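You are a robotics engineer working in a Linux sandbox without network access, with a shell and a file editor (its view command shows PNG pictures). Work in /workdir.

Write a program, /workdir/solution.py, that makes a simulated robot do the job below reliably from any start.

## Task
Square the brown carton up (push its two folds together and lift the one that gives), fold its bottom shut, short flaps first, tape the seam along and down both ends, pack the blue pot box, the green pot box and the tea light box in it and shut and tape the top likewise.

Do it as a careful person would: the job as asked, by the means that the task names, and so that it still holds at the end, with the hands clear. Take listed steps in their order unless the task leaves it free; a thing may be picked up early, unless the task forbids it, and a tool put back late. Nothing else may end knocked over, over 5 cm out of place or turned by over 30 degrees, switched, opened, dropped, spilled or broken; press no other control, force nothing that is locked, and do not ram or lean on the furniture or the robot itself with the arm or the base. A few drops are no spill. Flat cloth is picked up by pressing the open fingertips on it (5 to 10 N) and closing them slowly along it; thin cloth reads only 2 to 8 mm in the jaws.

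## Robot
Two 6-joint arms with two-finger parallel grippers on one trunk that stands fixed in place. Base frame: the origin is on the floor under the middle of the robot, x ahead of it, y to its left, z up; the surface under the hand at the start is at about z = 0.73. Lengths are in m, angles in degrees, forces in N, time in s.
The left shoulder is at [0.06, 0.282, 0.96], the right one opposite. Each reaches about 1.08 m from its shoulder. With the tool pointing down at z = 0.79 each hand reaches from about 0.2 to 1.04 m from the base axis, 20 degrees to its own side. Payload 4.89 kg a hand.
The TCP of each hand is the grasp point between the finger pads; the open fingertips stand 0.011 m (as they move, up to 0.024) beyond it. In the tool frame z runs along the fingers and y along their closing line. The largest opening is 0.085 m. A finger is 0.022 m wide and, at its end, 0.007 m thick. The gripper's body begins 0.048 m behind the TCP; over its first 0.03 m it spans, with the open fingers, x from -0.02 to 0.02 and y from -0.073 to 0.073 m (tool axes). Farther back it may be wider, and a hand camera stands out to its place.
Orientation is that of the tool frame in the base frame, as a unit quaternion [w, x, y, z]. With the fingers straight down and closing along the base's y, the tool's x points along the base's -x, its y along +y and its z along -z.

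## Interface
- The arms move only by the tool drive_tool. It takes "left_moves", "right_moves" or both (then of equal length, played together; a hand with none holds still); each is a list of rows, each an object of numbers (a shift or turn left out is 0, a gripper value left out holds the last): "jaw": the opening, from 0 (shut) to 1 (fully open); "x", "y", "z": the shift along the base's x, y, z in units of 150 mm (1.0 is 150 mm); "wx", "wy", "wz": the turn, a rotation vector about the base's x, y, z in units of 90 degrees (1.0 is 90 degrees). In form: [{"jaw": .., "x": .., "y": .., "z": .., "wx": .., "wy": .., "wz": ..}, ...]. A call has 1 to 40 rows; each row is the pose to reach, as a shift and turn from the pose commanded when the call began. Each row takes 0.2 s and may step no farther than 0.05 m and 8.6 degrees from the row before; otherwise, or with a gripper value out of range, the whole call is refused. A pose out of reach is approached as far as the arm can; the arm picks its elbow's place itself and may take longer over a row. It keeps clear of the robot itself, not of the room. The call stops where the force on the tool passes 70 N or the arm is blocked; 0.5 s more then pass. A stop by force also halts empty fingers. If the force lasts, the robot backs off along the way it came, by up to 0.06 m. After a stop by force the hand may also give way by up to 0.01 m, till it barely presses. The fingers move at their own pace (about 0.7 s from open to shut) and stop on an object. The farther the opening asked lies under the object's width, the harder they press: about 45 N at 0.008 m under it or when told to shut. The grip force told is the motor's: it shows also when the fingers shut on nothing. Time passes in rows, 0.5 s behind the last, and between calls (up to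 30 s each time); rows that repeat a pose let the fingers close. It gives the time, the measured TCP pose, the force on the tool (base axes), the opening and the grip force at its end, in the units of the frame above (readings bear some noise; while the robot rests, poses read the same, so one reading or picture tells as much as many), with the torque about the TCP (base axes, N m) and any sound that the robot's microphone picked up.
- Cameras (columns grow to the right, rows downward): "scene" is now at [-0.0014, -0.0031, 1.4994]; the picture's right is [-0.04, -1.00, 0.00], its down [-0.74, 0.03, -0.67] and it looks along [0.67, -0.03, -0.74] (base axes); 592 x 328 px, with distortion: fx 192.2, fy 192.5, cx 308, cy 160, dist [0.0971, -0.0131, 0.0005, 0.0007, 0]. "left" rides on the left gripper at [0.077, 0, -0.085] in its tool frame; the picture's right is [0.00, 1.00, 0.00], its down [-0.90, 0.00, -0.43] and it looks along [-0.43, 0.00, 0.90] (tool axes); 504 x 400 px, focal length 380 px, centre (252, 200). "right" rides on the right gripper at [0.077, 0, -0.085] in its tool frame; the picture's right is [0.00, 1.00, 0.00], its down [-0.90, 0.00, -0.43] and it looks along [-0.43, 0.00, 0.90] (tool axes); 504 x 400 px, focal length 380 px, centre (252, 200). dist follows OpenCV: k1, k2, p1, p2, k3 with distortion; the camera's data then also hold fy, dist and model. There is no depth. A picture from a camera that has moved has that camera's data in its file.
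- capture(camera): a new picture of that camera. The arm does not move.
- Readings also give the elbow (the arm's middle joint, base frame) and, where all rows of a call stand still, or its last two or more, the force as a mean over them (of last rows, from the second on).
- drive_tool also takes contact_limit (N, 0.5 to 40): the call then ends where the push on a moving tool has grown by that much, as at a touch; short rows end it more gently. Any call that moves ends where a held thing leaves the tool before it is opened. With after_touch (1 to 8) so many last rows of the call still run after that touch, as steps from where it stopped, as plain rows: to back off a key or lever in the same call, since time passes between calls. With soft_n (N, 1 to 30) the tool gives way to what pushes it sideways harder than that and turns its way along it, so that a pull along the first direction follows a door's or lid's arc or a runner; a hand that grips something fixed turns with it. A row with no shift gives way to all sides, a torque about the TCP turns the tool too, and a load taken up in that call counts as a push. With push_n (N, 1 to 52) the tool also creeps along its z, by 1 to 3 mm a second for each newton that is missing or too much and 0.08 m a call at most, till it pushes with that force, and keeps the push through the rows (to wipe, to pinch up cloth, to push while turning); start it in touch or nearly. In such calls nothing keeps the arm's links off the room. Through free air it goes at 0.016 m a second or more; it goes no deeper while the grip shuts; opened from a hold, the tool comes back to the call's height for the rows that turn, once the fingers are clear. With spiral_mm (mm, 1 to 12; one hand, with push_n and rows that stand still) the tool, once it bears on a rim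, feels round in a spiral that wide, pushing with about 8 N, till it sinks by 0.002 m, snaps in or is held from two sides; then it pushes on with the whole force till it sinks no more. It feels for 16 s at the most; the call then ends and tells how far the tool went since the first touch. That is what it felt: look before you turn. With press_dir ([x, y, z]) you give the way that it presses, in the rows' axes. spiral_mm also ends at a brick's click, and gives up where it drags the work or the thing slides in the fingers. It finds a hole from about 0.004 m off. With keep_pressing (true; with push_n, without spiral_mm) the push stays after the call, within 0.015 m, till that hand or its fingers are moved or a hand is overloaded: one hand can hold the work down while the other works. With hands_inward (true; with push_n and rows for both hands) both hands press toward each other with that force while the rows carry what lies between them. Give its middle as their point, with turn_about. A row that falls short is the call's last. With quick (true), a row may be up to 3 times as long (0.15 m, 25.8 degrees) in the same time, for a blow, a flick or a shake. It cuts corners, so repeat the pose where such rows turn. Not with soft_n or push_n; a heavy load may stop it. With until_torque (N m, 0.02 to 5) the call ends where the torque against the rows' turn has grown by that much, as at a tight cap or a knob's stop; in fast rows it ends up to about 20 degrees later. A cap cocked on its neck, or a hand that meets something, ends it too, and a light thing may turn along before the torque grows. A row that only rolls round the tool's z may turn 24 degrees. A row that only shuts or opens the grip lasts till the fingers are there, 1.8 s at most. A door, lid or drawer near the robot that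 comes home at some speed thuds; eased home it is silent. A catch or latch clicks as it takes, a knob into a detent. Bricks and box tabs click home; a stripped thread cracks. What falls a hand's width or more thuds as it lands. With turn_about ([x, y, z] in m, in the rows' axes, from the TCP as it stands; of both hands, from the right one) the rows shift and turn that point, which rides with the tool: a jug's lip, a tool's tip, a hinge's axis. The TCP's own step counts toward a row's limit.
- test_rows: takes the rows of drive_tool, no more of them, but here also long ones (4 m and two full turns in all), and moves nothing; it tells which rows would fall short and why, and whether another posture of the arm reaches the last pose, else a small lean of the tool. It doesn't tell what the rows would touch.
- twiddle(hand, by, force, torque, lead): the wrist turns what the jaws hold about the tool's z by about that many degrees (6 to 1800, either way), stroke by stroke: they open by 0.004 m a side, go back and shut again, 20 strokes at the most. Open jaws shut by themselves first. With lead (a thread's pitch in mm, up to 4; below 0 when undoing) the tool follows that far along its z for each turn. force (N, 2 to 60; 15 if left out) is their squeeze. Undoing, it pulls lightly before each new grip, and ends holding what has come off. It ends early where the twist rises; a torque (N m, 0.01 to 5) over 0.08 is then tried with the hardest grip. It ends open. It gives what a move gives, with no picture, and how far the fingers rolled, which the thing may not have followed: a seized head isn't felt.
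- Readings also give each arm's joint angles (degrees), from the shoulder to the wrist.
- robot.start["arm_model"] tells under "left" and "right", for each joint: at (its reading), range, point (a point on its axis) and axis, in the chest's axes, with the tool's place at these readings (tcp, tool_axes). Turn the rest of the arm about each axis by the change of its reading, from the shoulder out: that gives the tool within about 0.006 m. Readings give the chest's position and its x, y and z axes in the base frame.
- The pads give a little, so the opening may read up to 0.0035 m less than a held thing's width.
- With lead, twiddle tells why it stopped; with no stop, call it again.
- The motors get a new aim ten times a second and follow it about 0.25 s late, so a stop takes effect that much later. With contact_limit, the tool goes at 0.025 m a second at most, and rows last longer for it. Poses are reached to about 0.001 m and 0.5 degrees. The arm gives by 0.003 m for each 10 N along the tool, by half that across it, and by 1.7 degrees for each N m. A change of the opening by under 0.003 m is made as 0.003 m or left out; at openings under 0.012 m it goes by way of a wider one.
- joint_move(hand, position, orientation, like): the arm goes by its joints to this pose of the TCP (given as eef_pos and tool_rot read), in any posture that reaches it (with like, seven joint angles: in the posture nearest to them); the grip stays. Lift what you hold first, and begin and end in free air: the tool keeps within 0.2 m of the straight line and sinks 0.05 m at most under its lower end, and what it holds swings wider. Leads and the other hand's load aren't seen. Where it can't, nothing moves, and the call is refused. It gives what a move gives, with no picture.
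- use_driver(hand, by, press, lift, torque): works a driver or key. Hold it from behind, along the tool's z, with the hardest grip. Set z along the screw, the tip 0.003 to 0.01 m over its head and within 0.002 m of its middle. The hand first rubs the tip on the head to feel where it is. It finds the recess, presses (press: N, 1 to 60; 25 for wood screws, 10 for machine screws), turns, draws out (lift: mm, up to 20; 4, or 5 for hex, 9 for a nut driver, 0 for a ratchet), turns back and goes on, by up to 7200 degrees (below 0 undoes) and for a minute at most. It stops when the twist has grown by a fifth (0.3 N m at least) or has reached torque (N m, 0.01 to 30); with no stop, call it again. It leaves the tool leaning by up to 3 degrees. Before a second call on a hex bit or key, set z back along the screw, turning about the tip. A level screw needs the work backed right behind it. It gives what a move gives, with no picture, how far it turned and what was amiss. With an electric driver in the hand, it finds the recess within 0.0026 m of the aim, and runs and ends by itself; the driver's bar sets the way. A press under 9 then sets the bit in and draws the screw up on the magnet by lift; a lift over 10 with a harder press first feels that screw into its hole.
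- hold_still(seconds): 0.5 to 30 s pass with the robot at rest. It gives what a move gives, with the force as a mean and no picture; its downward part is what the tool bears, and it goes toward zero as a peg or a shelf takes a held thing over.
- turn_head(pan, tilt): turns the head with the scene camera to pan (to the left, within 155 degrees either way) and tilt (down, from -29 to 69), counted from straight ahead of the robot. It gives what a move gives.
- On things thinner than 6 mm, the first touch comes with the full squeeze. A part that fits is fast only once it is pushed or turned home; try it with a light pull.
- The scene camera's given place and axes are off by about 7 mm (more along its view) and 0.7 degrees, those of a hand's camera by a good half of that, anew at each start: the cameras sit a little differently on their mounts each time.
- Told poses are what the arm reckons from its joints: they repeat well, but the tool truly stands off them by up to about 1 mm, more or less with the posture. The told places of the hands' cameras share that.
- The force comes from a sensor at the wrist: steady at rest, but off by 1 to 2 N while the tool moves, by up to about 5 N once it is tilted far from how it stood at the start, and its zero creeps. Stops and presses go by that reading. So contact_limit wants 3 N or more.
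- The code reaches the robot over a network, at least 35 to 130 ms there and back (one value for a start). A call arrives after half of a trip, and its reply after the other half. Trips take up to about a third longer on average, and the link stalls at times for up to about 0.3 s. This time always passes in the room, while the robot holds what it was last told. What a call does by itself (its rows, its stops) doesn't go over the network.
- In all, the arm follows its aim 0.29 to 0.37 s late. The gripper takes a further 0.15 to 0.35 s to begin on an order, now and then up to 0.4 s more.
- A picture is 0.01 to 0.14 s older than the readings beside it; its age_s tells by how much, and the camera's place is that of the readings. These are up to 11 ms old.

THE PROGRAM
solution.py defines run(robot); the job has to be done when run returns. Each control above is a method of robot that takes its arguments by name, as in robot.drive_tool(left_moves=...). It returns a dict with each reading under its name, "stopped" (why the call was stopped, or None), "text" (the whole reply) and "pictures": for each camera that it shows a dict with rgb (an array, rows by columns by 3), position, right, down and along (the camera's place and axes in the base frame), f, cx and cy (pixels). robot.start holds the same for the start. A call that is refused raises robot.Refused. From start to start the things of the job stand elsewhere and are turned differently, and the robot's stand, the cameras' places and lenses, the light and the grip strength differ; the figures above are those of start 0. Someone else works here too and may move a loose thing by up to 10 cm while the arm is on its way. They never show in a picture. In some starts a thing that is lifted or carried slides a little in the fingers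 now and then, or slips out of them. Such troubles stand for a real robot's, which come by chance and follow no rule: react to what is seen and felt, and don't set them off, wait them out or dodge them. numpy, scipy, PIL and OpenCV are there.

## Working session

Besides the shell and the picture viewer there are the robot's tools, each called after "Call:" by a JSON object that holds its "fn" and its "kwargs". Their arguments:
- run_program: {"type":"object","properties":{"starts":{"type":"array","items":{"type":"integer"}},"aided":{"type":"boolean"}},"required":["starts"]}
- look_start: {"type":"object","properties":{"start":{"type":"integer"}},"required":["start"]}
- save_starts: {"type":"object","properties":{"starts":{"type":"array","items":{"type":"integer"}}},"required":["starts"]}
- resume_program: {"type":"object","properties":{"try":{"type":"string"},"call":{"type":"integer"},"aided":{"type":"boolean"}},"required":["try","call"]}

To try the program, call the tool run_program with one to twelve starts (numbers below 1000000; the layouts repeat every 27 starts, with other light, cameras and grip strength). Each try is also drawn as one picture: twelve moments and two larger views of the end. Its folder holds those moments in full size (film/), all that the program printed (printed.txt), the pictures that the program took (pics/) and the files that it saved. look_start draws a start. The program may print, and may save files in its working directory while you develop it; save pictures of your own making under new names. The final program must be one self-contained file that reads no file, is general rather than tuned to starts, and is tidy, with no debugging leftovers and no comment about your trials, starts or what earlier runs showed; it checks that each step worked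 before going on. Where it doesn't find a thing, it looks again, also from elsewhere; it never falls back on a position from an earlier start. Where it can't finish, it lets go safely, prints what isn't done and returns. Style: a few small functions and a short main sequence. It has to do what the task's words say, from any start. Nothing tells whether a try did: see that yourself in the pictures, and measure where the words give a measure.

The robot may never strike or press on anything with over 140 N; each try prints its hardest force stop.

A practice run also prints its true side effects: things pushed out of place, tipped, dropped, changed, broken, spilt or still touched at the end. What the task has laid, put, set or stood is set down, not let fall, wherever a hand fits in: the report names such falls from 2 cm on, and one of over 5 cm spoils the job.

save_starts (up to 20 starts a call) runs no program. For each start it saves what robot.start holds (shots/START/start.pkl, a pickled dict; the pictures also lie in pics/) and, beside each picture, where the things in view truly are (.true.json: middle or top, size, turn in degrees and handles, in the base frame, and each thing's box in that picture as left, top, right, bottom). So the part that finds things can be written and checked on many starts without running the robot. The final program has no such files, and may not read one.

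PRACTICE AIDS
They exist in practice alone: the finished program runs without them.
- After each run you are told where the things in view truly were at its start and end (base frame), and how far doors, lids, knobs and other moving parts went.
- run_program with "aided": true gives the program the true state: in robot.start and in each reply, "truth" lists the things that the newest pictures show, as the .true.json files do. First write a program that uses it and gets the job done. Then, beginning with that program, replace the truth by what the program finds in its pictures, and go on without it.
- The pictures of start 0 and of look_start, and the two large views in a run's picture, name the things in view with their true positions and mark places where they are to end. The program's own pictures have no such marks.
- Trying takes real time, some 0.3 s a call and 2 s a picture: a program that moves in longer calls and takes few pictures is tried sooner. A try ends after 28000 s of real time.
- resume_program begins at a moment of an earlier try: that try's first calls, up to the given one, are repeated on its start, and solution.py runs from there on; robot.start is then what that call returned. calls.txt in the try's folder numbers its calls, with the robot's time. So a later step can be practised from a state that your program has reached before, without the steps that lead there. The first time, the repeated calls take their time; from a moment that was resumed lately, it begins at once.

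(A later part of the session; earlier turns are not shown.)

```bash
cd /workdir; ls src tmp; wc -l src/*
```

```text
src:
a_core.py
b_poses.py
c_plan.py
d1_match.py
d2_eyes.py
d_truth.py
e_steps.py
z_dev.py

tmp:
body.pkl
calfit.py
data.py
dry.py
dryall.sh
ev0.pkl
ev1.pkl
evalfind.py
evalglance.py
evalsurvey.py
evshow.py
fitarm.py
fitarm2.py
g0.txt
g1.txt
geofit.py
ims.pkl
leaf0.pkl
leaf1.pkl
load.py
log.sh
m.png
m2.png
mont.py
mounts.pkl
o1.txt
o2.txt
plot.py
pm.py
rect.py
resume.py
s1.py
s25.py
scan.py
scan2.py
scan3.py
scan4.py
spots.pkl
t1.py
t2.py
t3.py
t4.py
t5.py
t6.py
t7.py
t8.py
t9.py
v0.py
v1.py
v2.py
  228 src/a_core.py
  132 src/b_poses.py
  284 src/c_plan.py
  156 src/d1_match.py
  206 src/d2_eyes.py
   66 src/d_truth.py
  329 src/e_steps.py
  150 src/z_dev.py
 1551 total
```

```bash
cd /workdir; cat src/a_core.py src/b_poses.py
```

```text
import itertools
import re

import cv2
import numpy as np
from scipy.spatial.transform import Rotation

X, Y, Z = np.eye(3)
HANDS = ('left', 'right')
SIDE = {'left': 1, 'right': -1}
JOINT_RANGE = np.array([[-170, 170], [-38, 112], [2, 159], [-66, 273], [-170, 170], [-175, 175]])  # without folding onto itself
inv = np.linalg.inv
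norm = np.linalg.norm


class Trouble(Exception):
    """A step did not work."""


class Slipped(Trouble):
    """The hand lost what it held."""


# ---------------------------------------------------------------- geometry

def unit(v):
    return np.asarray(v, float) / norm(v)


def cross(a, b):
    return np.array([a[1] * b[2] - a[2] * b[1], a[2] * b[0] - a[0] * b[2], a[0] * b[1] - a[1] * b[0]])


def heading(deg):
    return np.array([np.cos(np.radians(deg)), np.sin(np.radians(deg)), 0.0])


def azimuth(v):
    return np.degrees(np.arctan2(v[1], v[0]))


def wrap(deg, period=360):
    return (deg + period / 2) % period - period / 2


def sind(deg):
    return np.sin(np.radians(deg))


def cosd(deg):
    return np.cos(np.radians(deg))


def pose(p=(0, 0, 0), R=np.eye(3)):
    T = np.eye(4)
    T[:3, :3], T[:3, 3] = R, p
    return T


def shift(x=0.0, y=0.0, z=0.0):
    return pose((x, y, z))


def turn(axis, deg):
    return pose(R=cv2.Rodrigues(unit(axis) * np.radians(deg))[0])


def pointing(z, x):
    """Orientation with its z along z and its x as near to x as can be."""
    z = unit(z)
    x = unit(x - z * (z @ x))
    return pose(R=np.array([x, cross(z, x), z]).T)


def apply(T, p):
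    return np.asarray(p, float) @ T[:3, :3].T + T[:3, 3]


def rotvec(A, B):
    """The turn from A to B about base axes, in degrees."""
    return np.degrees(Rotation.from_matrix(B[:3, :3] @ A[:3, :3].T).as_rotvec())


def between(A, B, t):
    R = Rotation.from_rotvec(np.radians(rotvec(A, B)) * t).as_matrix() @ A[:3, :3]
    return pose(A[:3, 3] * (1 - t) + B[:3, 3] * t, R)


def apart(A, B):
    return norm(A[:3, 3] - B[:3, 3])


# ---------------------------------------------------------------- arm model

def shoulder(hand):
    return np.array([0.06, 0.42 * SIDE[hand], 0.96])


def arm_points(hand, q):
    """Tool pose, the arm's joints from shoulder to wrist, and the elbow's axis at joint angles q."""
    s = SIDE[hand]
    out, side = heading(-s * q[0]), s * heading(90 - s * q[0])
    elbow = shoulder(hand) + 0.425 * (sind(q[1]) * out + cosd(q[1]) * Z)
    wrist1 = elbow + 0.392 * (sind(q[1] + q[2]) * out + cosd(q[1] + q[2]) * Z)
    pitch = q[1] + q[2] - q[3]
    axis = cosd(pitch) * out - sind(pitch) * Z
    wrist2 = wrist1 - 0.1333 * side
    wrist3 = wrist2 + 0.1 * axis
    z = -sind(q[4]) * (sind(pitch) * out + cosd(pitch) * Z) - cosd(q[4]) * side
    T = pose(wrist3 + 0.242 * z) @ pointing(z, -axis) @ turn(Z, -s * q[5])
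    return T, (shoulder(hand), elbow, wrist1, wrist2, wrist3), side


def joints(hand, T):
    """Joint angles for a tool pose in the arm's usual posture; out of reach, the elbow comes out straight."""
    s, z = SIDE[hand], T[:3, 2]
    d = T[:3, 3] - 0.242 * z - shoulder(hand)
    pan = azimuth(d) + s * np.degrees(np.arcsin(min(1, 0.1333 / norm(d[:2]))))
    out, left = heading(pan), heading(pan + 90)
    axis = unit(cross(z, left))
    far, high = (d - 0.1 * axis) @ out, (d - 0.1 * axis)[2]
    c = np.clip((far ** 2 + high ** 2 - 0.425 ** 2 - 0.392 ** 2) / (2 * 0.425 * 0.392), -1, 1)
    elbow = np.degrees(np.arccos(c))
    lift = np.degrees(np.arctan2(far, high) - np.arctan2(0.392 * sind(elbow), 0.425 + 0.392 * c))
    pitch = np.degrees(np.arctan2(-axis[2], axis @ out))
    swing = np.degrees(np.arctan2(z @ cross(left, axis), -s * z @ left))
    roll = -s * np.degrees(np.arctan2(T[:3, 0] @ cross(axis, z), -T[:3, 0] @ axis))
    return np.array([-s * pan, lift, elbow, wrap(lift + elbow - pitch - 103) + 103, swing, roll])


def angles(poses):
    return {h: joints(h, T) for h, T in poses.items()}


# ---------------------------------------------------------------- moving

class Arms:
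    """Both arms. A dict of hand: tool pose (4 x 4, base frame) is one station; a path is a list of stations."""

    def __init__(self, robot):
        self.robot, self.last = robot, robot.start
        self.aim = {h: self.measured(h) for h in HANDS}
        self.sounds = []

    def measured(self, hand):
        w, x, y, z = self.last[hand + '_tool_rot']
        return pose(self.last[hand + '_eef_pos'], Rotation.from_quat([x, y, z, w]).as_matrix())

    def force(self, hand):
        return np.array(self.last[hand + '_force'])

    def width(self, hand):
        return self.last[hand + '_grip_width']

    def grip(self, hand):
        return self.last[hand + '_grip_force']

    def _row(self, hand, T, opening):
        step = np.r_[(T[:3, 3] - self.aim[hand][:3, 3]) / 0.15, rotvec(self.aim[hand], T) / 90]
        row = dict(zip(('x', 'y', 'z', 'wx', 'wy', 'wz'), map(float, step)))
        return row if opening is None else dict(row, jaw=float(min(1, opening / 0.085)))

    def _spaced(self, path, step, deg):
        """The path, from the present aim on, cut into rows that are short enough."""
        rows, at = [], self.aim
        for to in path:
            n = max(max(apart(at[h], T) / step, norm(rotvec(at[h], T)) / deg) for h, T in to.items())
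            n = max(1, int(np.ceil(n - 1e-6)))
            rows += [{h: between(at[h], T, (i + 1) / n) for h, T in to.items()} for i in range(n)]
            at = to
        return rows

    def slide(self, path, opening=None, step=0.015, deg=7.5, limit=None, holding=False):
        """Go through the stations on straight lines; tells why it stopped, if it did."""
        rows = self._spaced(path, step, deg)
        openings = opening if isinstance(opening, dict) else dict.fromkeys(HANDS, opening)
        options = {'contact_limit': limit} if limit else {}
        while rows:
            now = list(itertools.takewhile(lambda row: all(norm(rotvec(self.aim[h], row[h])) < 160 for h in row), rows[:40]))
            self.last = self.robot.drive_tool(**{h + '_moves': [self._row(h, row[h], openings.get(h)) for row in now]
                                                 for h in now[0]}, **options)
            self.sounds += [line for line in self.last['text'].splitlines() if 'heard' in line]
            stop = self.last['stopped'] or ('out of reach' in self.last['text'] and 'a pose is out of reach')
            if not stop:
                self.aim.update(now[-1])
                rows = rows[len(now):]
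                continue
            self.aim = {h: self.measured(h) for h in HANDS}
            at_row = re.search(r'row (\d+)', stop)
            if 'left the tool' not in stop or not at_row:
                return stop
            if holding:
                raise Slipped('it slipped out of the fingers')
            rows = self._spaced(rows[int(at_row.group(1)) - 1:], 0.049, 8.5)
        return None

    def glide(self, path, *args, **options):
        stop = self.slide(path, *args, **options)
        if stop:
            raise Trouble(stop)

    def swing(self, stations, **options):
        """Go by the joints from the first set of joint angles through the others."""
        path, ts = [], np.linspace(0, 1, 41)
        for a, b in zip(stations, stations[1:]):
            def at(t):
                return {h: arm_points(h, a[h] + (b[h] - a[h]) * t)[0] for h in b}
            fine = [at(t) for t in ts]
            rows = np.cumsum([0] + [max(max(apart(p[h], q[h]) / 0.035, norm(rotvec(p[h], q[h])) / 8) for h in b) + 1e-6
                                    for p, q in zip(fine, fine[1:])])
            path += [at(t) for t in np.interp(np.linspace(0, rows[-1], int(rows[-1]) + 2)[1:], rows, ts)]
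        return self.slide(path, step=0.049, deg=8.5, **options)

    def wait(self, hands, rows=2, opening=None, **options):
        self.glide([{h: self.aim[h] for h in hands}] * rows, opening, **options)

    def feel(self, station, values, along, newtons, **options):
        """Step through station(value) until the hands are pushed back, each along its direction, that much harder.

        It gives the value for just that push."""
        self.glide([station(values[0])] * 3, **options)
        free, push = {h: self.force(h) for h in along}, 0.0
        for before, value in zip(values, values[1:]):
            self.glide([station(value)] * 3, **options)
            less, push = push, np.mean([(self.force(h) - free[h]) @ way for h, way in along.items()])
            if push > newtons:
                return np.interp(newtons, [less, push], [before, value])
        raise Trouble('nothing was felt where something should be')


# ---------------------------------------------------------------- the things, and where the hands go on them
# A carton frame has its origin in the middle of the upper face, x along the seam towards the left hand's end, z up.

LENGTH, WIDTH, WALL, FLAP, CARD = 0.2, 0.14, 0.101, 0.07, 0.0035
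UPRIGHT, UPENDED = 0.1072, 0.1755  # height of the upper face, with the lower flaps shut and open
FLOOR = 0.004                      # height of the floor inside, between the short flaps
FOLD_STOP = 135                    # how far the folds of the flat carton open
BOXES = {'blue pot box': (0.054, 0.054, 0.042), 'green pot box': (0.054, 0.054, 0.042),
         'tea light box': (0.12, 0.042, 0.036)}
CAMERA = pose((0.077, 0, -0.085)) @ pointing((-0.43, 0, 0.9), X)
GUN_AXIS = 0.029                   # the gun's frame lies on the board, x from handle to roller
ROLLER = np.array([0.139, -0.049, GUN_AXIS])
DOWN_THE_END = 0.047               # the tape goes about half way down the end walls


def raised(poses, z):
    return {h: shift(z=z) @ T for h, T in poses.items()}


class Opening:
    """The hands on the two folds of the carton: gives is 1 if the left fold gives, -1 if the right one does."""

    def __init__(self, gives, tilt):
        self.gives, self.tilt = gives, tilt
        self.lower = dict.fromkeys(HANDS, 0.0)  # how much lower each hand goes to just touch the board

    def lying(self, flat, angle, up=0.0):
        """Frame on the diagonal of the carton, which is opened by angle and rests on its lower crease."""
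        lifted = np.interp(angle, [0, 15, 50, 180], [0, 0, 25, 90])
        return (flat @ shift(-0.03 * self.gives, 0, 0.0065 + up) @ turn(Y, self.gives * (lifted - angle / 2))
                @ shift(0.03 * self.gives * cosd(angle / 2), 0, 0.17 * sind(angle / 2)))

    def standing(self, spot, up=0.0):
        """Frame on the diagonal of the carton, which stands on its top flaps."""
        return spot @ turn(Z, 48 * self.gives) @ shift(z=FLAP + WALL / 2 + up) @ turn(X, 90)

    def hands(self, diagonal, angle, squeeze=0.0):
        half = 0.17 * cosd(angle / 2) + CARD * sind(angle / 2) - squeeze
        high = 0.03 * self.gives * sind(angle / 2)
        deep, lean = np.interp(angle, [110, 128], [0, 0.008]), np.interp(angle, [20, 60], [0, 12])
        return {h: diagonal @ shift(s * half, 0, s * high - deep - self.lower[h]) @ turn(Y, s * lean) @ turn(X, -self.tilt)
                @ pointing(-Z, s * X) @ shift(x=0.011, z=-0.024) for h, s in SIDE.items()}


def hinge(carton, hand, long):
    """Frame on the hinge of that hand's flap, x outward."""
    if long:
        return carton @ turn(Z, 90 * SIDE[hand]) @ shift(WIDTH / 2, 0, -CARD)
    return carton @ turn(Z, 90 - 90 * SIDE[hand]) @ shift(LENGTH / 2, 0, -0.0077)


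def on_flap(at, angle, lean, radius, gap=0.0, inner=False, spread=False, yaw=0, camera=1):
    """Fingertips on a flap that is folded inward by angle."""
    R = turn(Z, yaw) @ turn(Y, lean) @ pointing(-Z, camera * X)
    normal = np.array([cosd(angle), 0, sind(angle)]) * (-1 if inner else 1)
    off = (0 if inner else CARD) + gap + abs(normal @ R[:3, :2]) @ [0.011, 0.0495 if spread else 0.007]
    tip = radius * np.array([-sind(angle), 0, cosd(angle)]) + normal * off
    return at @ pose(tip) @ R @ shift(z=-0.011 if spread else -0.024)


def on_short_flaps(carton, angle, gap=0.0):
    lean = np.interp(angle, [100, 150], [20, 0])
    return {h: on_flap(hinge(carton, h, False), angle, lean, 0.045, gap) for h in HANDS}


def in_long_flaps(carton, angle, gap=0.0):
    return {h: on_flap(hinge(carton, h, True), angle, 20, 0.042, gap, inner=True) for h in HANDS}


def on_long_flaps(carton, angle, out=0.0, down=0.0):
    """The hands push against each other, beside the middle, which leaves room for the right hand to hold the seam."""
    radius, lean = np.interp(angle, [-50, -25, 10], [0.05, 0.048, 0.044]), np.interp(angle, [10, 80], [20, 40])
    gap = max(0, 0.025 * sind(-angle - 20)) - down
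    return {h: on_flap(hinge(carton @ shift(-0.03), h, True) @ shift(x=out), angle, lean, radius, gap) for h in HANDS}


def only(hand, station):
    return {hand: station[hand]}


def on_second_flap(carton, angle, yaw, gap=0.0, radius=None, along=0.05):
    radius = radius or np.interp(angle, [0, 60], [0.04, 0.045])
    at = hinge(carton, 'right', True) @ shift(y=along)
    return {'right': on_flap(at, angle, 40, radius, gap, spread=True, yaw=-yaw, camera=-1)}


def on_seam(carton, along, yaw, gap=0.0):
    """The open right hand, one finger on each long flap."""
    return on_second_flap(carton, 90, yaw, gap, 0.077, along)


def on_ends(axis, tilt, squeeze=0.0):
    """Half-open fingertips on the two end walls."""
    return {h: axis @ turn(X, tilt) @ shift(x=s * (LENGTH / 2 + CARD - squeeze)) @ turn(Y, s * 25)
            @ pointing(-Z, s * X) @ shift(x=0.011, z=-0.02) for h, s in SIDE.items()}


def box_grip(name):
    """The tool in a box's frame: from above, across its width, the camera towards its x."""
    length, width, height = BOXES[name]
    return shift(-min(0.012, (length - width) / 2), 0, height + 0.004) @ pointing(-Z, X)


def box_turns(name):
    return [turn(Z, yaw) for yaw in range(0, 360, 90 if BOXES[name][0] == BOXES[name][1] else 180)]


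def box_slots(carton, name):
    """Frames for a box in the carton. They are stacked across its middle, where the short flaps swing past."""
    floor = carton @ shift(z=FLOOR - UPRIGHT)
    if name == 'tea light box':
        return [floor @ shift(z=BOXES['blue pot box'][2]) @ turn(Z, yaw) for yaw in (90, -90)]
    side = 1 if name == 'blue pot box' else -1
    return [floor @ shift(y=-0.032 * side) @ turn(Z, 90 * side)]


def gun_grip(lean, up):
    return shift(-0.065, -0.018, GUN_AXIS + up) @ pointing((sind(lean), 0, -cosd(lean)), np.array([cosd(lean), 0, sind(lean)]))


GUN_TAKEN, GUN_HELD = gun_grip(43, 0.003), gun_grip(45, 0.0025)  # lifted, the gun may sag until it lies on the palm


def rolling(carton, along, up, pitch, grip=GUN_HELD):
    """The left hand, with the gun's roller at that place and its handle pitched up from behind."""
    return {'left': carton @ shift(along, 0, up) @ turn(Y, pitch) @ turn(X, -90) @ pose(-ROLLER) @ grip}


def viewing(point, along, distance, up):
    return pose(point - unit(along) * distance) @ pointing(along, up) @ inv(CAMERA)
```

```bash
cd /workdir; cat src/c_plan.py
```

```text
# ---------------------------------------------------------------- room to move

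GUN_BALLS = np.array([[-0.14, -0.018, 0, 0.018], [-0.1, -0.018, 0, 0.018], [0.032, 0.01, 0, 0.058],
                      [0.09, -0.03, 0, 0.032], [0.132, -0.043, 0, 0.028]])
GUN_LOAD = {'left': np.c_[apply(inv(GUN_HELD), GUN_BALLS[:, :3] + GUN_AXIS * Z), GUN_BALLS[:, 3]]}
BOARD, FLAT, LEAFLET, LEAFLET_LEAN = (0.84, 0.33), (0.34, 0.241), (0.42, 0.297), 26.8
WORK_AREA, SPREAD = (0.3, 0.25), (0.21, 0.26)
ENOUGH, HEADROOM = 0.025, 1.27
CHANCE = np.random.default_rng(0)


class Bench:
    """Where the things are. Their frames lie on the board; the board's x points to the left hand's end."""

    def __init__(self, board, leaflet):
        self.board, self.leaflet = board, leaflet
        self.gun, self.boxes, self.carton, self.carton_size = None, {}, None, None
        self.loads = {}    # hand: what it carries, as balls in its tool frame
        self.busy = set()  # hands that hold or carry something

    def put_carton(self, frame, size):
        self.carton, self.carton_size = frame.copy(), size
        self.carton[2, 3] = self.board[2, 3]

    def gun_parts(self):
        parts = [(-0.09, -0.018, (0.13, 0.024, 0.046)), (0.034, 0.01, (0.11, 0.11, 0.058)), (0.09, -0.035, (0.128, 0.056, 0.058))]
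        return [] if self.gun is None else [(self.gun @ shift(x, y), size) for x, y, size in parts]

    def from_gun(self, areas):
        return min(gap_between(*part, *area) for part in self.gun_parts() for area in areas)

    def loose(self):
        """Frame and size of the gun's parts and the boxes, as far as they lie about."""
        return self.gun_parts() + [(T, BOXES[name]) for name, T in self.boxes.items()]

    def blocks(self, everything):
        """Things to keep clear of, each as the inverse of its frame and its half size."""
        things = [(self.board @ shift(z=-1.005), (3, 3, 1)), (self.leaflet @ turn(X, LEAFLET_LEAN) @ shift(0, -0.045, -0.15), (0.42, 0.09, 0.3))]
        if everything:
            things += self.loose() + ([] if self.carton is None else [(self.carton, self.carton_size)])
        return [(inv(T @ shift(z=size[2] / 2)), np.array(size) / 2) for T, size in things]


def arm_balls(hand, q, load, fingers):
    """The arm as balls (x, y, z, radius), from the shoulder out; the first 18 end at the wrist, the first 30 at the hand."""
    T, (base, elbow, wrist1, wrist2, wrist3), side = arm_points(hand, q)
    rods = [(base - 0.15 * side, elbow - 0.15 * side, 0.06), (elbow - 0.17 * side, elbow, 0.075), (elbow, wrist1, 0.055),
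            (wrist1 + 0.02 * side, wrist2, 0.042), (1.25 * wrist2 - 0.25 * wrist3, wrist3, 0.042)]
    tool = [((0, 0, -0.267), (0, 0, -0.11), 0.042), ((0, -0.045, -0.066), (0, 0.045, -0.066), 0.02),
            ((0, 0, -0.09), (0.07, 0, -0.09), 0.027)]
    if fingers:
        tool += [((0, s * 0.05, -0.04), (0, s * 0.038, 0.008), 0.013) for s in (-1, 1)]
    ends = np.array([(*a, r, *b, r) for a, b, r in rods] + [(*apply(T, a), r, *apply(T, b), r) for a, b, r in tool])
    t = np.linspace(0, 1, 6)[:, None, None]
    balls = (ends[:, :4] * (1 - t) + ends[:, 4:] * t).transpose(1, 0, 2).reshape(-1, 4)
    return balls if load is None else np.vstack([balls, np.c_[apply(T, load[:, :3]), load[:, 3]]])


def from_trunk(x, y, z, radius):
    """The trunk is a beam with a shoulder at each end; over its middle there is more room."""
    return (np.maximum(x - np.where((z > 1) & (abs(y) < 0.2), 0, 0.07), abs(y) - 0.52) - radius).min()


def margins(qs, blocks, loads, fingers=False, resting=()):
    """Distances of the arms to the ends of their reach, to the trunk, to the headroom, to the blocks and to each other."""
    found, arms = [], list(resting)
    for hand, q in qs.items():
        balls = arm_balls(hand, q, loads.get(hand), fingers)
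        arms.append(balls)
        found += [0.817 * (1 - cosd(q[2] / 2)) - 0.004, 0.006 * (q[:, None] - JOINT_RANGE).dot([[1, 0], [0, -1]]).min(),
                  0.004 * (82 - abs(abs(q[4]) - 90)), from_trunk(*balls[18:].T), HEADROOM - balls[-6:, 2].max()]
        found += [(norm(np.maximum(abs(apply(T, balls[:, :3])) - half, 0), axis=1) - balls[:, 3]).min() for T, half in blocks]
    for a, b in itertools.combinations(arms, 2):
        gaps = norm(a[:, None, :3] - b[:, :3], axis=2) - a[:, None, 3] - b[:, 3]
        found += [part.min() for part in (gaps[:30], gaps[30:], gaps[:, :30], gaps[:, 30:])]
    return np.array(found)


def least_room(bench, stations, loads={}, needed=0.0):
    """The room at the tightest of the stations; it gives up as soon as that is under what is needed."""
    blocks, least = bench.blocks(False), ENOUGH
    for station in stations:
        least = min(least, *margins(angles(station), blocks, loads))
        if least <= needed:
            break
    return least


def route(bench, start, goal):
    """Joint angles to go through: directly, or over the things, or by a detour that is searched at random."""
    blocks = bench.blocks(True)
    resting = [arm_balls(h, q, bench.loads.get(h), True) for h, q in start.items() if h not in goal]
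    first, last = (np.array([qs[h] for h in goal]) for qs in (start, goal))

    def room_at(q):
        return margins(dict(zip(goal, q)), blocks, bench.loads, True, resting)

    def clear(*way):
        between_them = [a + (b - a) * t for a, b in zip(way, way[1:]) for t in np.linspace(0, 1, int(abs(a - b).max() / 2.5) + 3)[1:]]
        return all((room_at(q) > needed).all() for q in CHANCE.permutation(between_them))

    def lifted(q, z):
        return np.array([joints(h, shift(z=z) @ arm_points(h, one)[0]) for h, one in zip(goal, q)])

    def shortened(way):
        skip = next((i for i in range(len(way) - 1, 1, -1) if clear(way[0], way[i])), 1)
        return way if len(way) < 3 else way[:1] + shortened(way[skip:])

    def taut(way):
        for i in list(range(1, len(way) - 1)) * 12:
            q = way[i] + ((way[i - 1] + way[i + 1]) / 2 - way[i]) * CHANCE.random(first.shape) ** 2
            way[i] = q if clear(way[i - 1], q, way[i + 1]) else way[i]
        return way

    most = np.minimum(room_at(first), room_at(last)) - 0.003
    wanted = np.r_[np.full(len(most) - 4, ENOUGH), np.full(4, 0.04)]
    needed, trees = np.minimum(most, wanted), ([[first]], [[last]])
    for z in (0, 0.05, 0.1, 0.16):
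        way = [first, lifted(first, z), lifted(last, z), last]
        if clear(*way):
            return [dict(zip(goal, q)) for q in shortened(way)]
    for attempt in range(4000):
        needed = np.minimum(most, wanted * (1 - attempt / 6000))
        q = first + (last - first) * CHANCE.random() + CHANCE.normal(0, min(30, attempt / 4), first.shape)
        grown, other = trees[attempt % 2], trees[1 - attempt % 2]
        way = min(grown, key=lambda way: norm(way[-1] - q))
        q = way[-1] + (q - way[-1]) * min(1, 15 / (abs(q - way[-1]).max() + 1e-9))
        if clear(way[-1], q):
            grown.append(way + [q])
            rest = min(other, key=lambda way: norm(way[-1] - q))
            if clear(q, rest[-1]):
                way = way + [q] + rest[::-1]
                return [dict(zip(goal, q)) for q in taut(shortened(way[::-1] if attempt % 2 else way))]
    raise Trouble('there is no free way for the arm')


def gap_between(A, size_a, B, size_b):
    """Distance of two rectangles on the board; below 0 where they overlap."""
    axes = np.vstack([A[:2, :2].T, B[:2, :2].T])
    reach = abs(axes @ A[:2, :2]) @ np.array(size_a[:2]) / 2 + abs(axes @ B[:2, :2]) @ np.array(size_b[:2]) / 2
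    return (abs(axes @ (A[:2, 3] - B[:2, 3])) - reach).max()


def overhang(bench, T, size):
    on_board = inv(bench.board) @ T
    return max(0, *(abs(on_board[:2, 3]) + abs(on_board[:2, :2]) @ np.array(size[:2]) / 2 - np.array(BOARD) / 2))


# ---------------------------------------------------------------- choosing places and postures

def best(options, score):
    """The option with the highest score, and that score; of equals, the first."""
    scores = [score(option) for option in options]
    return options[int(np.argmax(scores))], max(scores)


def holding_yaw(bench, carton):
    """How the right hand is best turned while it holds the flaps for the tape."""
    def score(yaw):
        first, second = on_seam(carton, 0.05, yaw), on_seam(carton, -0.045, yaw)
        taping = [{**rolling(carton, 0.124, -0.046, 145), **second}, {**rolling(carton, -0.15, -0.046, 70), **first},
                  {**rolling(carton, -0.04, 0.009, 70), **first}, {**rolling(carton, 0.085, 0.011, 120), **second},
                  {**rolling(carton, 0.16, 0.03, 130), **second}]
        shut = on_long_flaps(carton, 90)
        folding = [{**shut, **on_second_flap(carton, -20, yaw, 0.035)}, raised(first, 0.05), {**shut, **first}]
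        least = least_room(bench, taping, GUN_LOAD)
        return least if least <= 0 else min(least, least_room(bench, folding))
    return best([20, 35, 50], score)


def tipping_tilt(bench, spot):
    """The hands' tilt from which the carton is best tipped by a quarter turn."""
    def score(tilt):
        return least_room(bench, (on_ends(spot @ shift(z=z), tilt + more, squeeze)
                                  for more in (0, 90, 10, 20, 30, 45) for z, squeeze in ((0.0735, -0.04), (0.125, 0))))
    return best([-45, -55, -35, -65], score)


def spot_room(bench, spot, opening, needed):
    """The room for the whole job with the carton standing there."""
    low, high = spot @ shift(z=UPRIGHT), spot @ shift(z=UPENDED)
    stations = [in_long_flaps(low, -100), on_long_flaps(low, -50, 0.035), raised(in_long_flaps(low, 0, 0.016), 0.05),
                opening.hands(opening.standing(spot, 0.14), FOLD_STOP), opening.hands(opening.standing(spot), 50, -0.01)]
    for carton in (high, low):
        stations += [on_long_flaps(carton, 0, 0.035), on_long_flaps(carton, 90), on_short_flaps(carton, 120), on_short_flaps(carton, 150),
                     raised(on_short_flaps(carton, 0, 0.025), 0.05)]
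    least = least_room(bench, stations, needed=needed)
    for choose, frame in ((holding_yaw, high), (holding_yaw, low), (tipping_tilt, spot)):
        if least > needed:
            least = min(least, choose(bench, frame)[1])
    return least


def opening_area(flat):
    """The flat carton, and the room for the leaning hands at its folds."""
    return [(flat, FLAT), (flat @ shift(y=0.04), (FLAT[0] + 0.11, 0.13))]


def hand_gap(name, box, carton):
    """Distance of the hand and its camera from the spread carton while it takes a box."""
    hand = box @ box_grip(name)
    return min(gap_between(hand, (0.05, 0.145), carton, SPREAD), gap_between(hand @ shift(0.03), (0.15, 0.085), carton, SPREAD))


def box_gap(name, box, areas, spot):
    """How far a box keeps out of the areas, and of the way of the work at that spot."""
    gaps = [gap_between(box, BOXES[name], *area) for area in [*areas, (spot, WORK_AREA)]]
    return min(*gaps, max(hand_gap(name, box @ turned, spot) for turned in box_turns(name)) - 0.005)


def in_the_way(bench, areas, spot):
    return [name for name, box in bench.boxes.items() if box_gap(name, box, areas, spot) < 0]


def choose_spot(bench, opening):
    """Where on the board to work: with room for the arms, and with few boxes to set aside."""
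    def cost(spot):
        return 0.002 * len(in_the_way(bench, [], spot)) + 0.2 * overhang(bench, spot, (LENGTH + 0.02, WIDTH + 0.02))
    spots = [bench.board @ shift(x, y) @ turn(Z, yaw) for yaw in (0, -8, 8, -16, -26, -32, -38, -45)
             for y in (0.04, 0.02, 0.06, 0, 0.08, -0.03, -0.055, -0.075) for x in np.arange(0.06, -0.34, -0.022)]
    chosen, top = None, -0.02
    for price, spot in sorted(zip(map(cost, spots), spots), key=lambda pair: pair[0]):
        needed = max(0, top + price)
        if needed < ENOUGH - 0.001 and bench.from_gun([(spot, WORK_AREA)]) > 0.01:
            room = spot_room(bench, spot, opening, needed)
            if room > needed:
                chosen, top = spot, room - price
    if chosen is None:
        raise Trouble('no place on the board is within reach of both hands')
    return chosen


def choose_opening(bench, flat, gives):
    """The nearest place at which the flat carton can be opened, and how."""
    def score(option):
        place, opening = option
        stations = [opening.hands(opening.lying(place, angle, up), angle, squeeze)
                    for angle, up, squeeze in ((0, 0, -0.015), (0, 0.07, -0.015), (FOLD_STOP, 0.06, 0))]
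        cost = 0.1 * apart(place, flat) + 0.01 * (apart(place, flat) > 0) + 0.0003 * (30 - opening.tilt)
        return min(least_room(bench, stations), ENOUGH + bench.from_gun(opening_area(place)[1:])) - cost
    steps = (0, -0.03, 0.03, -0.06, 0.06, -0.1, 0.1)
    return best([(pose(bench.board[:3, :3] @ [x, y, 0]) @ flat, Opening(gives, tilt))
                 for x in steps for y in steps for tilt in (30, 20)], score)[0]


def choose_grip(bench, name, places):
    """Hand, frame of the box to take it by, and place to bring it to, with most room for fingers and arm."""
    grip, here = box_grip(name), bench.boxes[name]

    def score(option):
        hand, box, place = option
        beside = [gap_between(box @ grip, (0.022, BOXES[name][1] + 0.036), *thing) for thing in bench.loose() if thing[0] is not here]
        least = least_room(bench, [{hand: shift(z=z) @ T @ grip} for T, z in ((box, 0), (box, 0.1), (place, 0), (place, 0.18))])
        if bench.carton_size[2] > UPRIGHT:
            least = min(least, 0.005 + hand_gap(name, box, bench.carton))
        return min([least] + [0.012 + gap for gap in beside]) - 0.001 * norm(shoulder(hand) - box[:3, 3])
    return best([(hand, here @ turned, place) for hand in HANDS for turned in box_turns(name) for place in places], score)[0]


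def choose_view(bench, hands, point, distance, skip=0, among=HANDS):
    """A pose from which a hand's camera looks down on the point, near to how the arm stands."""
    def cost(station):
        (hand, q), = angles(station).items()
        return abs(q - hands[hand]).max() / 100 + 2 * (1 + (station[hand] @ CAMERA)[2, 2]) - 200 * min(
            ENOUGH, *margins({hand: q}, blocks, {}, True, [arms[h] for h in hands if h != hand]))
    blocks, arms = bench.blocks(True), {h: arm_balls(h, q, bench.loads.get(h), True) for h, q in hands.items()}
    views = [{hand: viewing(point, slant * heading(a) - Z, distance, heading(b))} for hand in among if hand not in bench.busy
             for slant, a in [(0, 0)] + [(0.4, a) for a in range(0, 360, 60)] for b in range(0, 360, 45)]
    return sorted(views, key=cost)[skip]


def free_places(bench, name, areas, spot):
    """Places on the board or on the table behind it where a box is in nobody's way, the best first."""
    size, here = BOXES[name], bench.boxes[name]
    others = areas + [(T, s) for T, s in bench.loose() if T is not here] + [(bench.leaflet @ shift(y=-0.03), (0.42, 0.193))]
    places = [bench.board @ shift(x, y) @ turn(Z, yaw) for x in np.arange(-0.39, 0.4, 0.02)
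              for y in np.linspace(-0.135, 0.135, 13) for yaw in (0, 90)]
    places = [T for T in places if overhang(bench, T, size) < 0.001]
    places += [bench.board @ shift(x, -0.205, -0.012) for x in np.arange(-0.35, 0.36, 0.02)]
    places = [T for T in places if norm(T[:2, 3]) < 0.88]
    gaps = [min(0.035, box_gap(name, T, others, spot)) for T in places]
    return [T for T, gap in sorted(zip(places, gaps), key=lambda pair: apart(pair[0], here) - 20 * pair[1]) if gap > 0.008]
```

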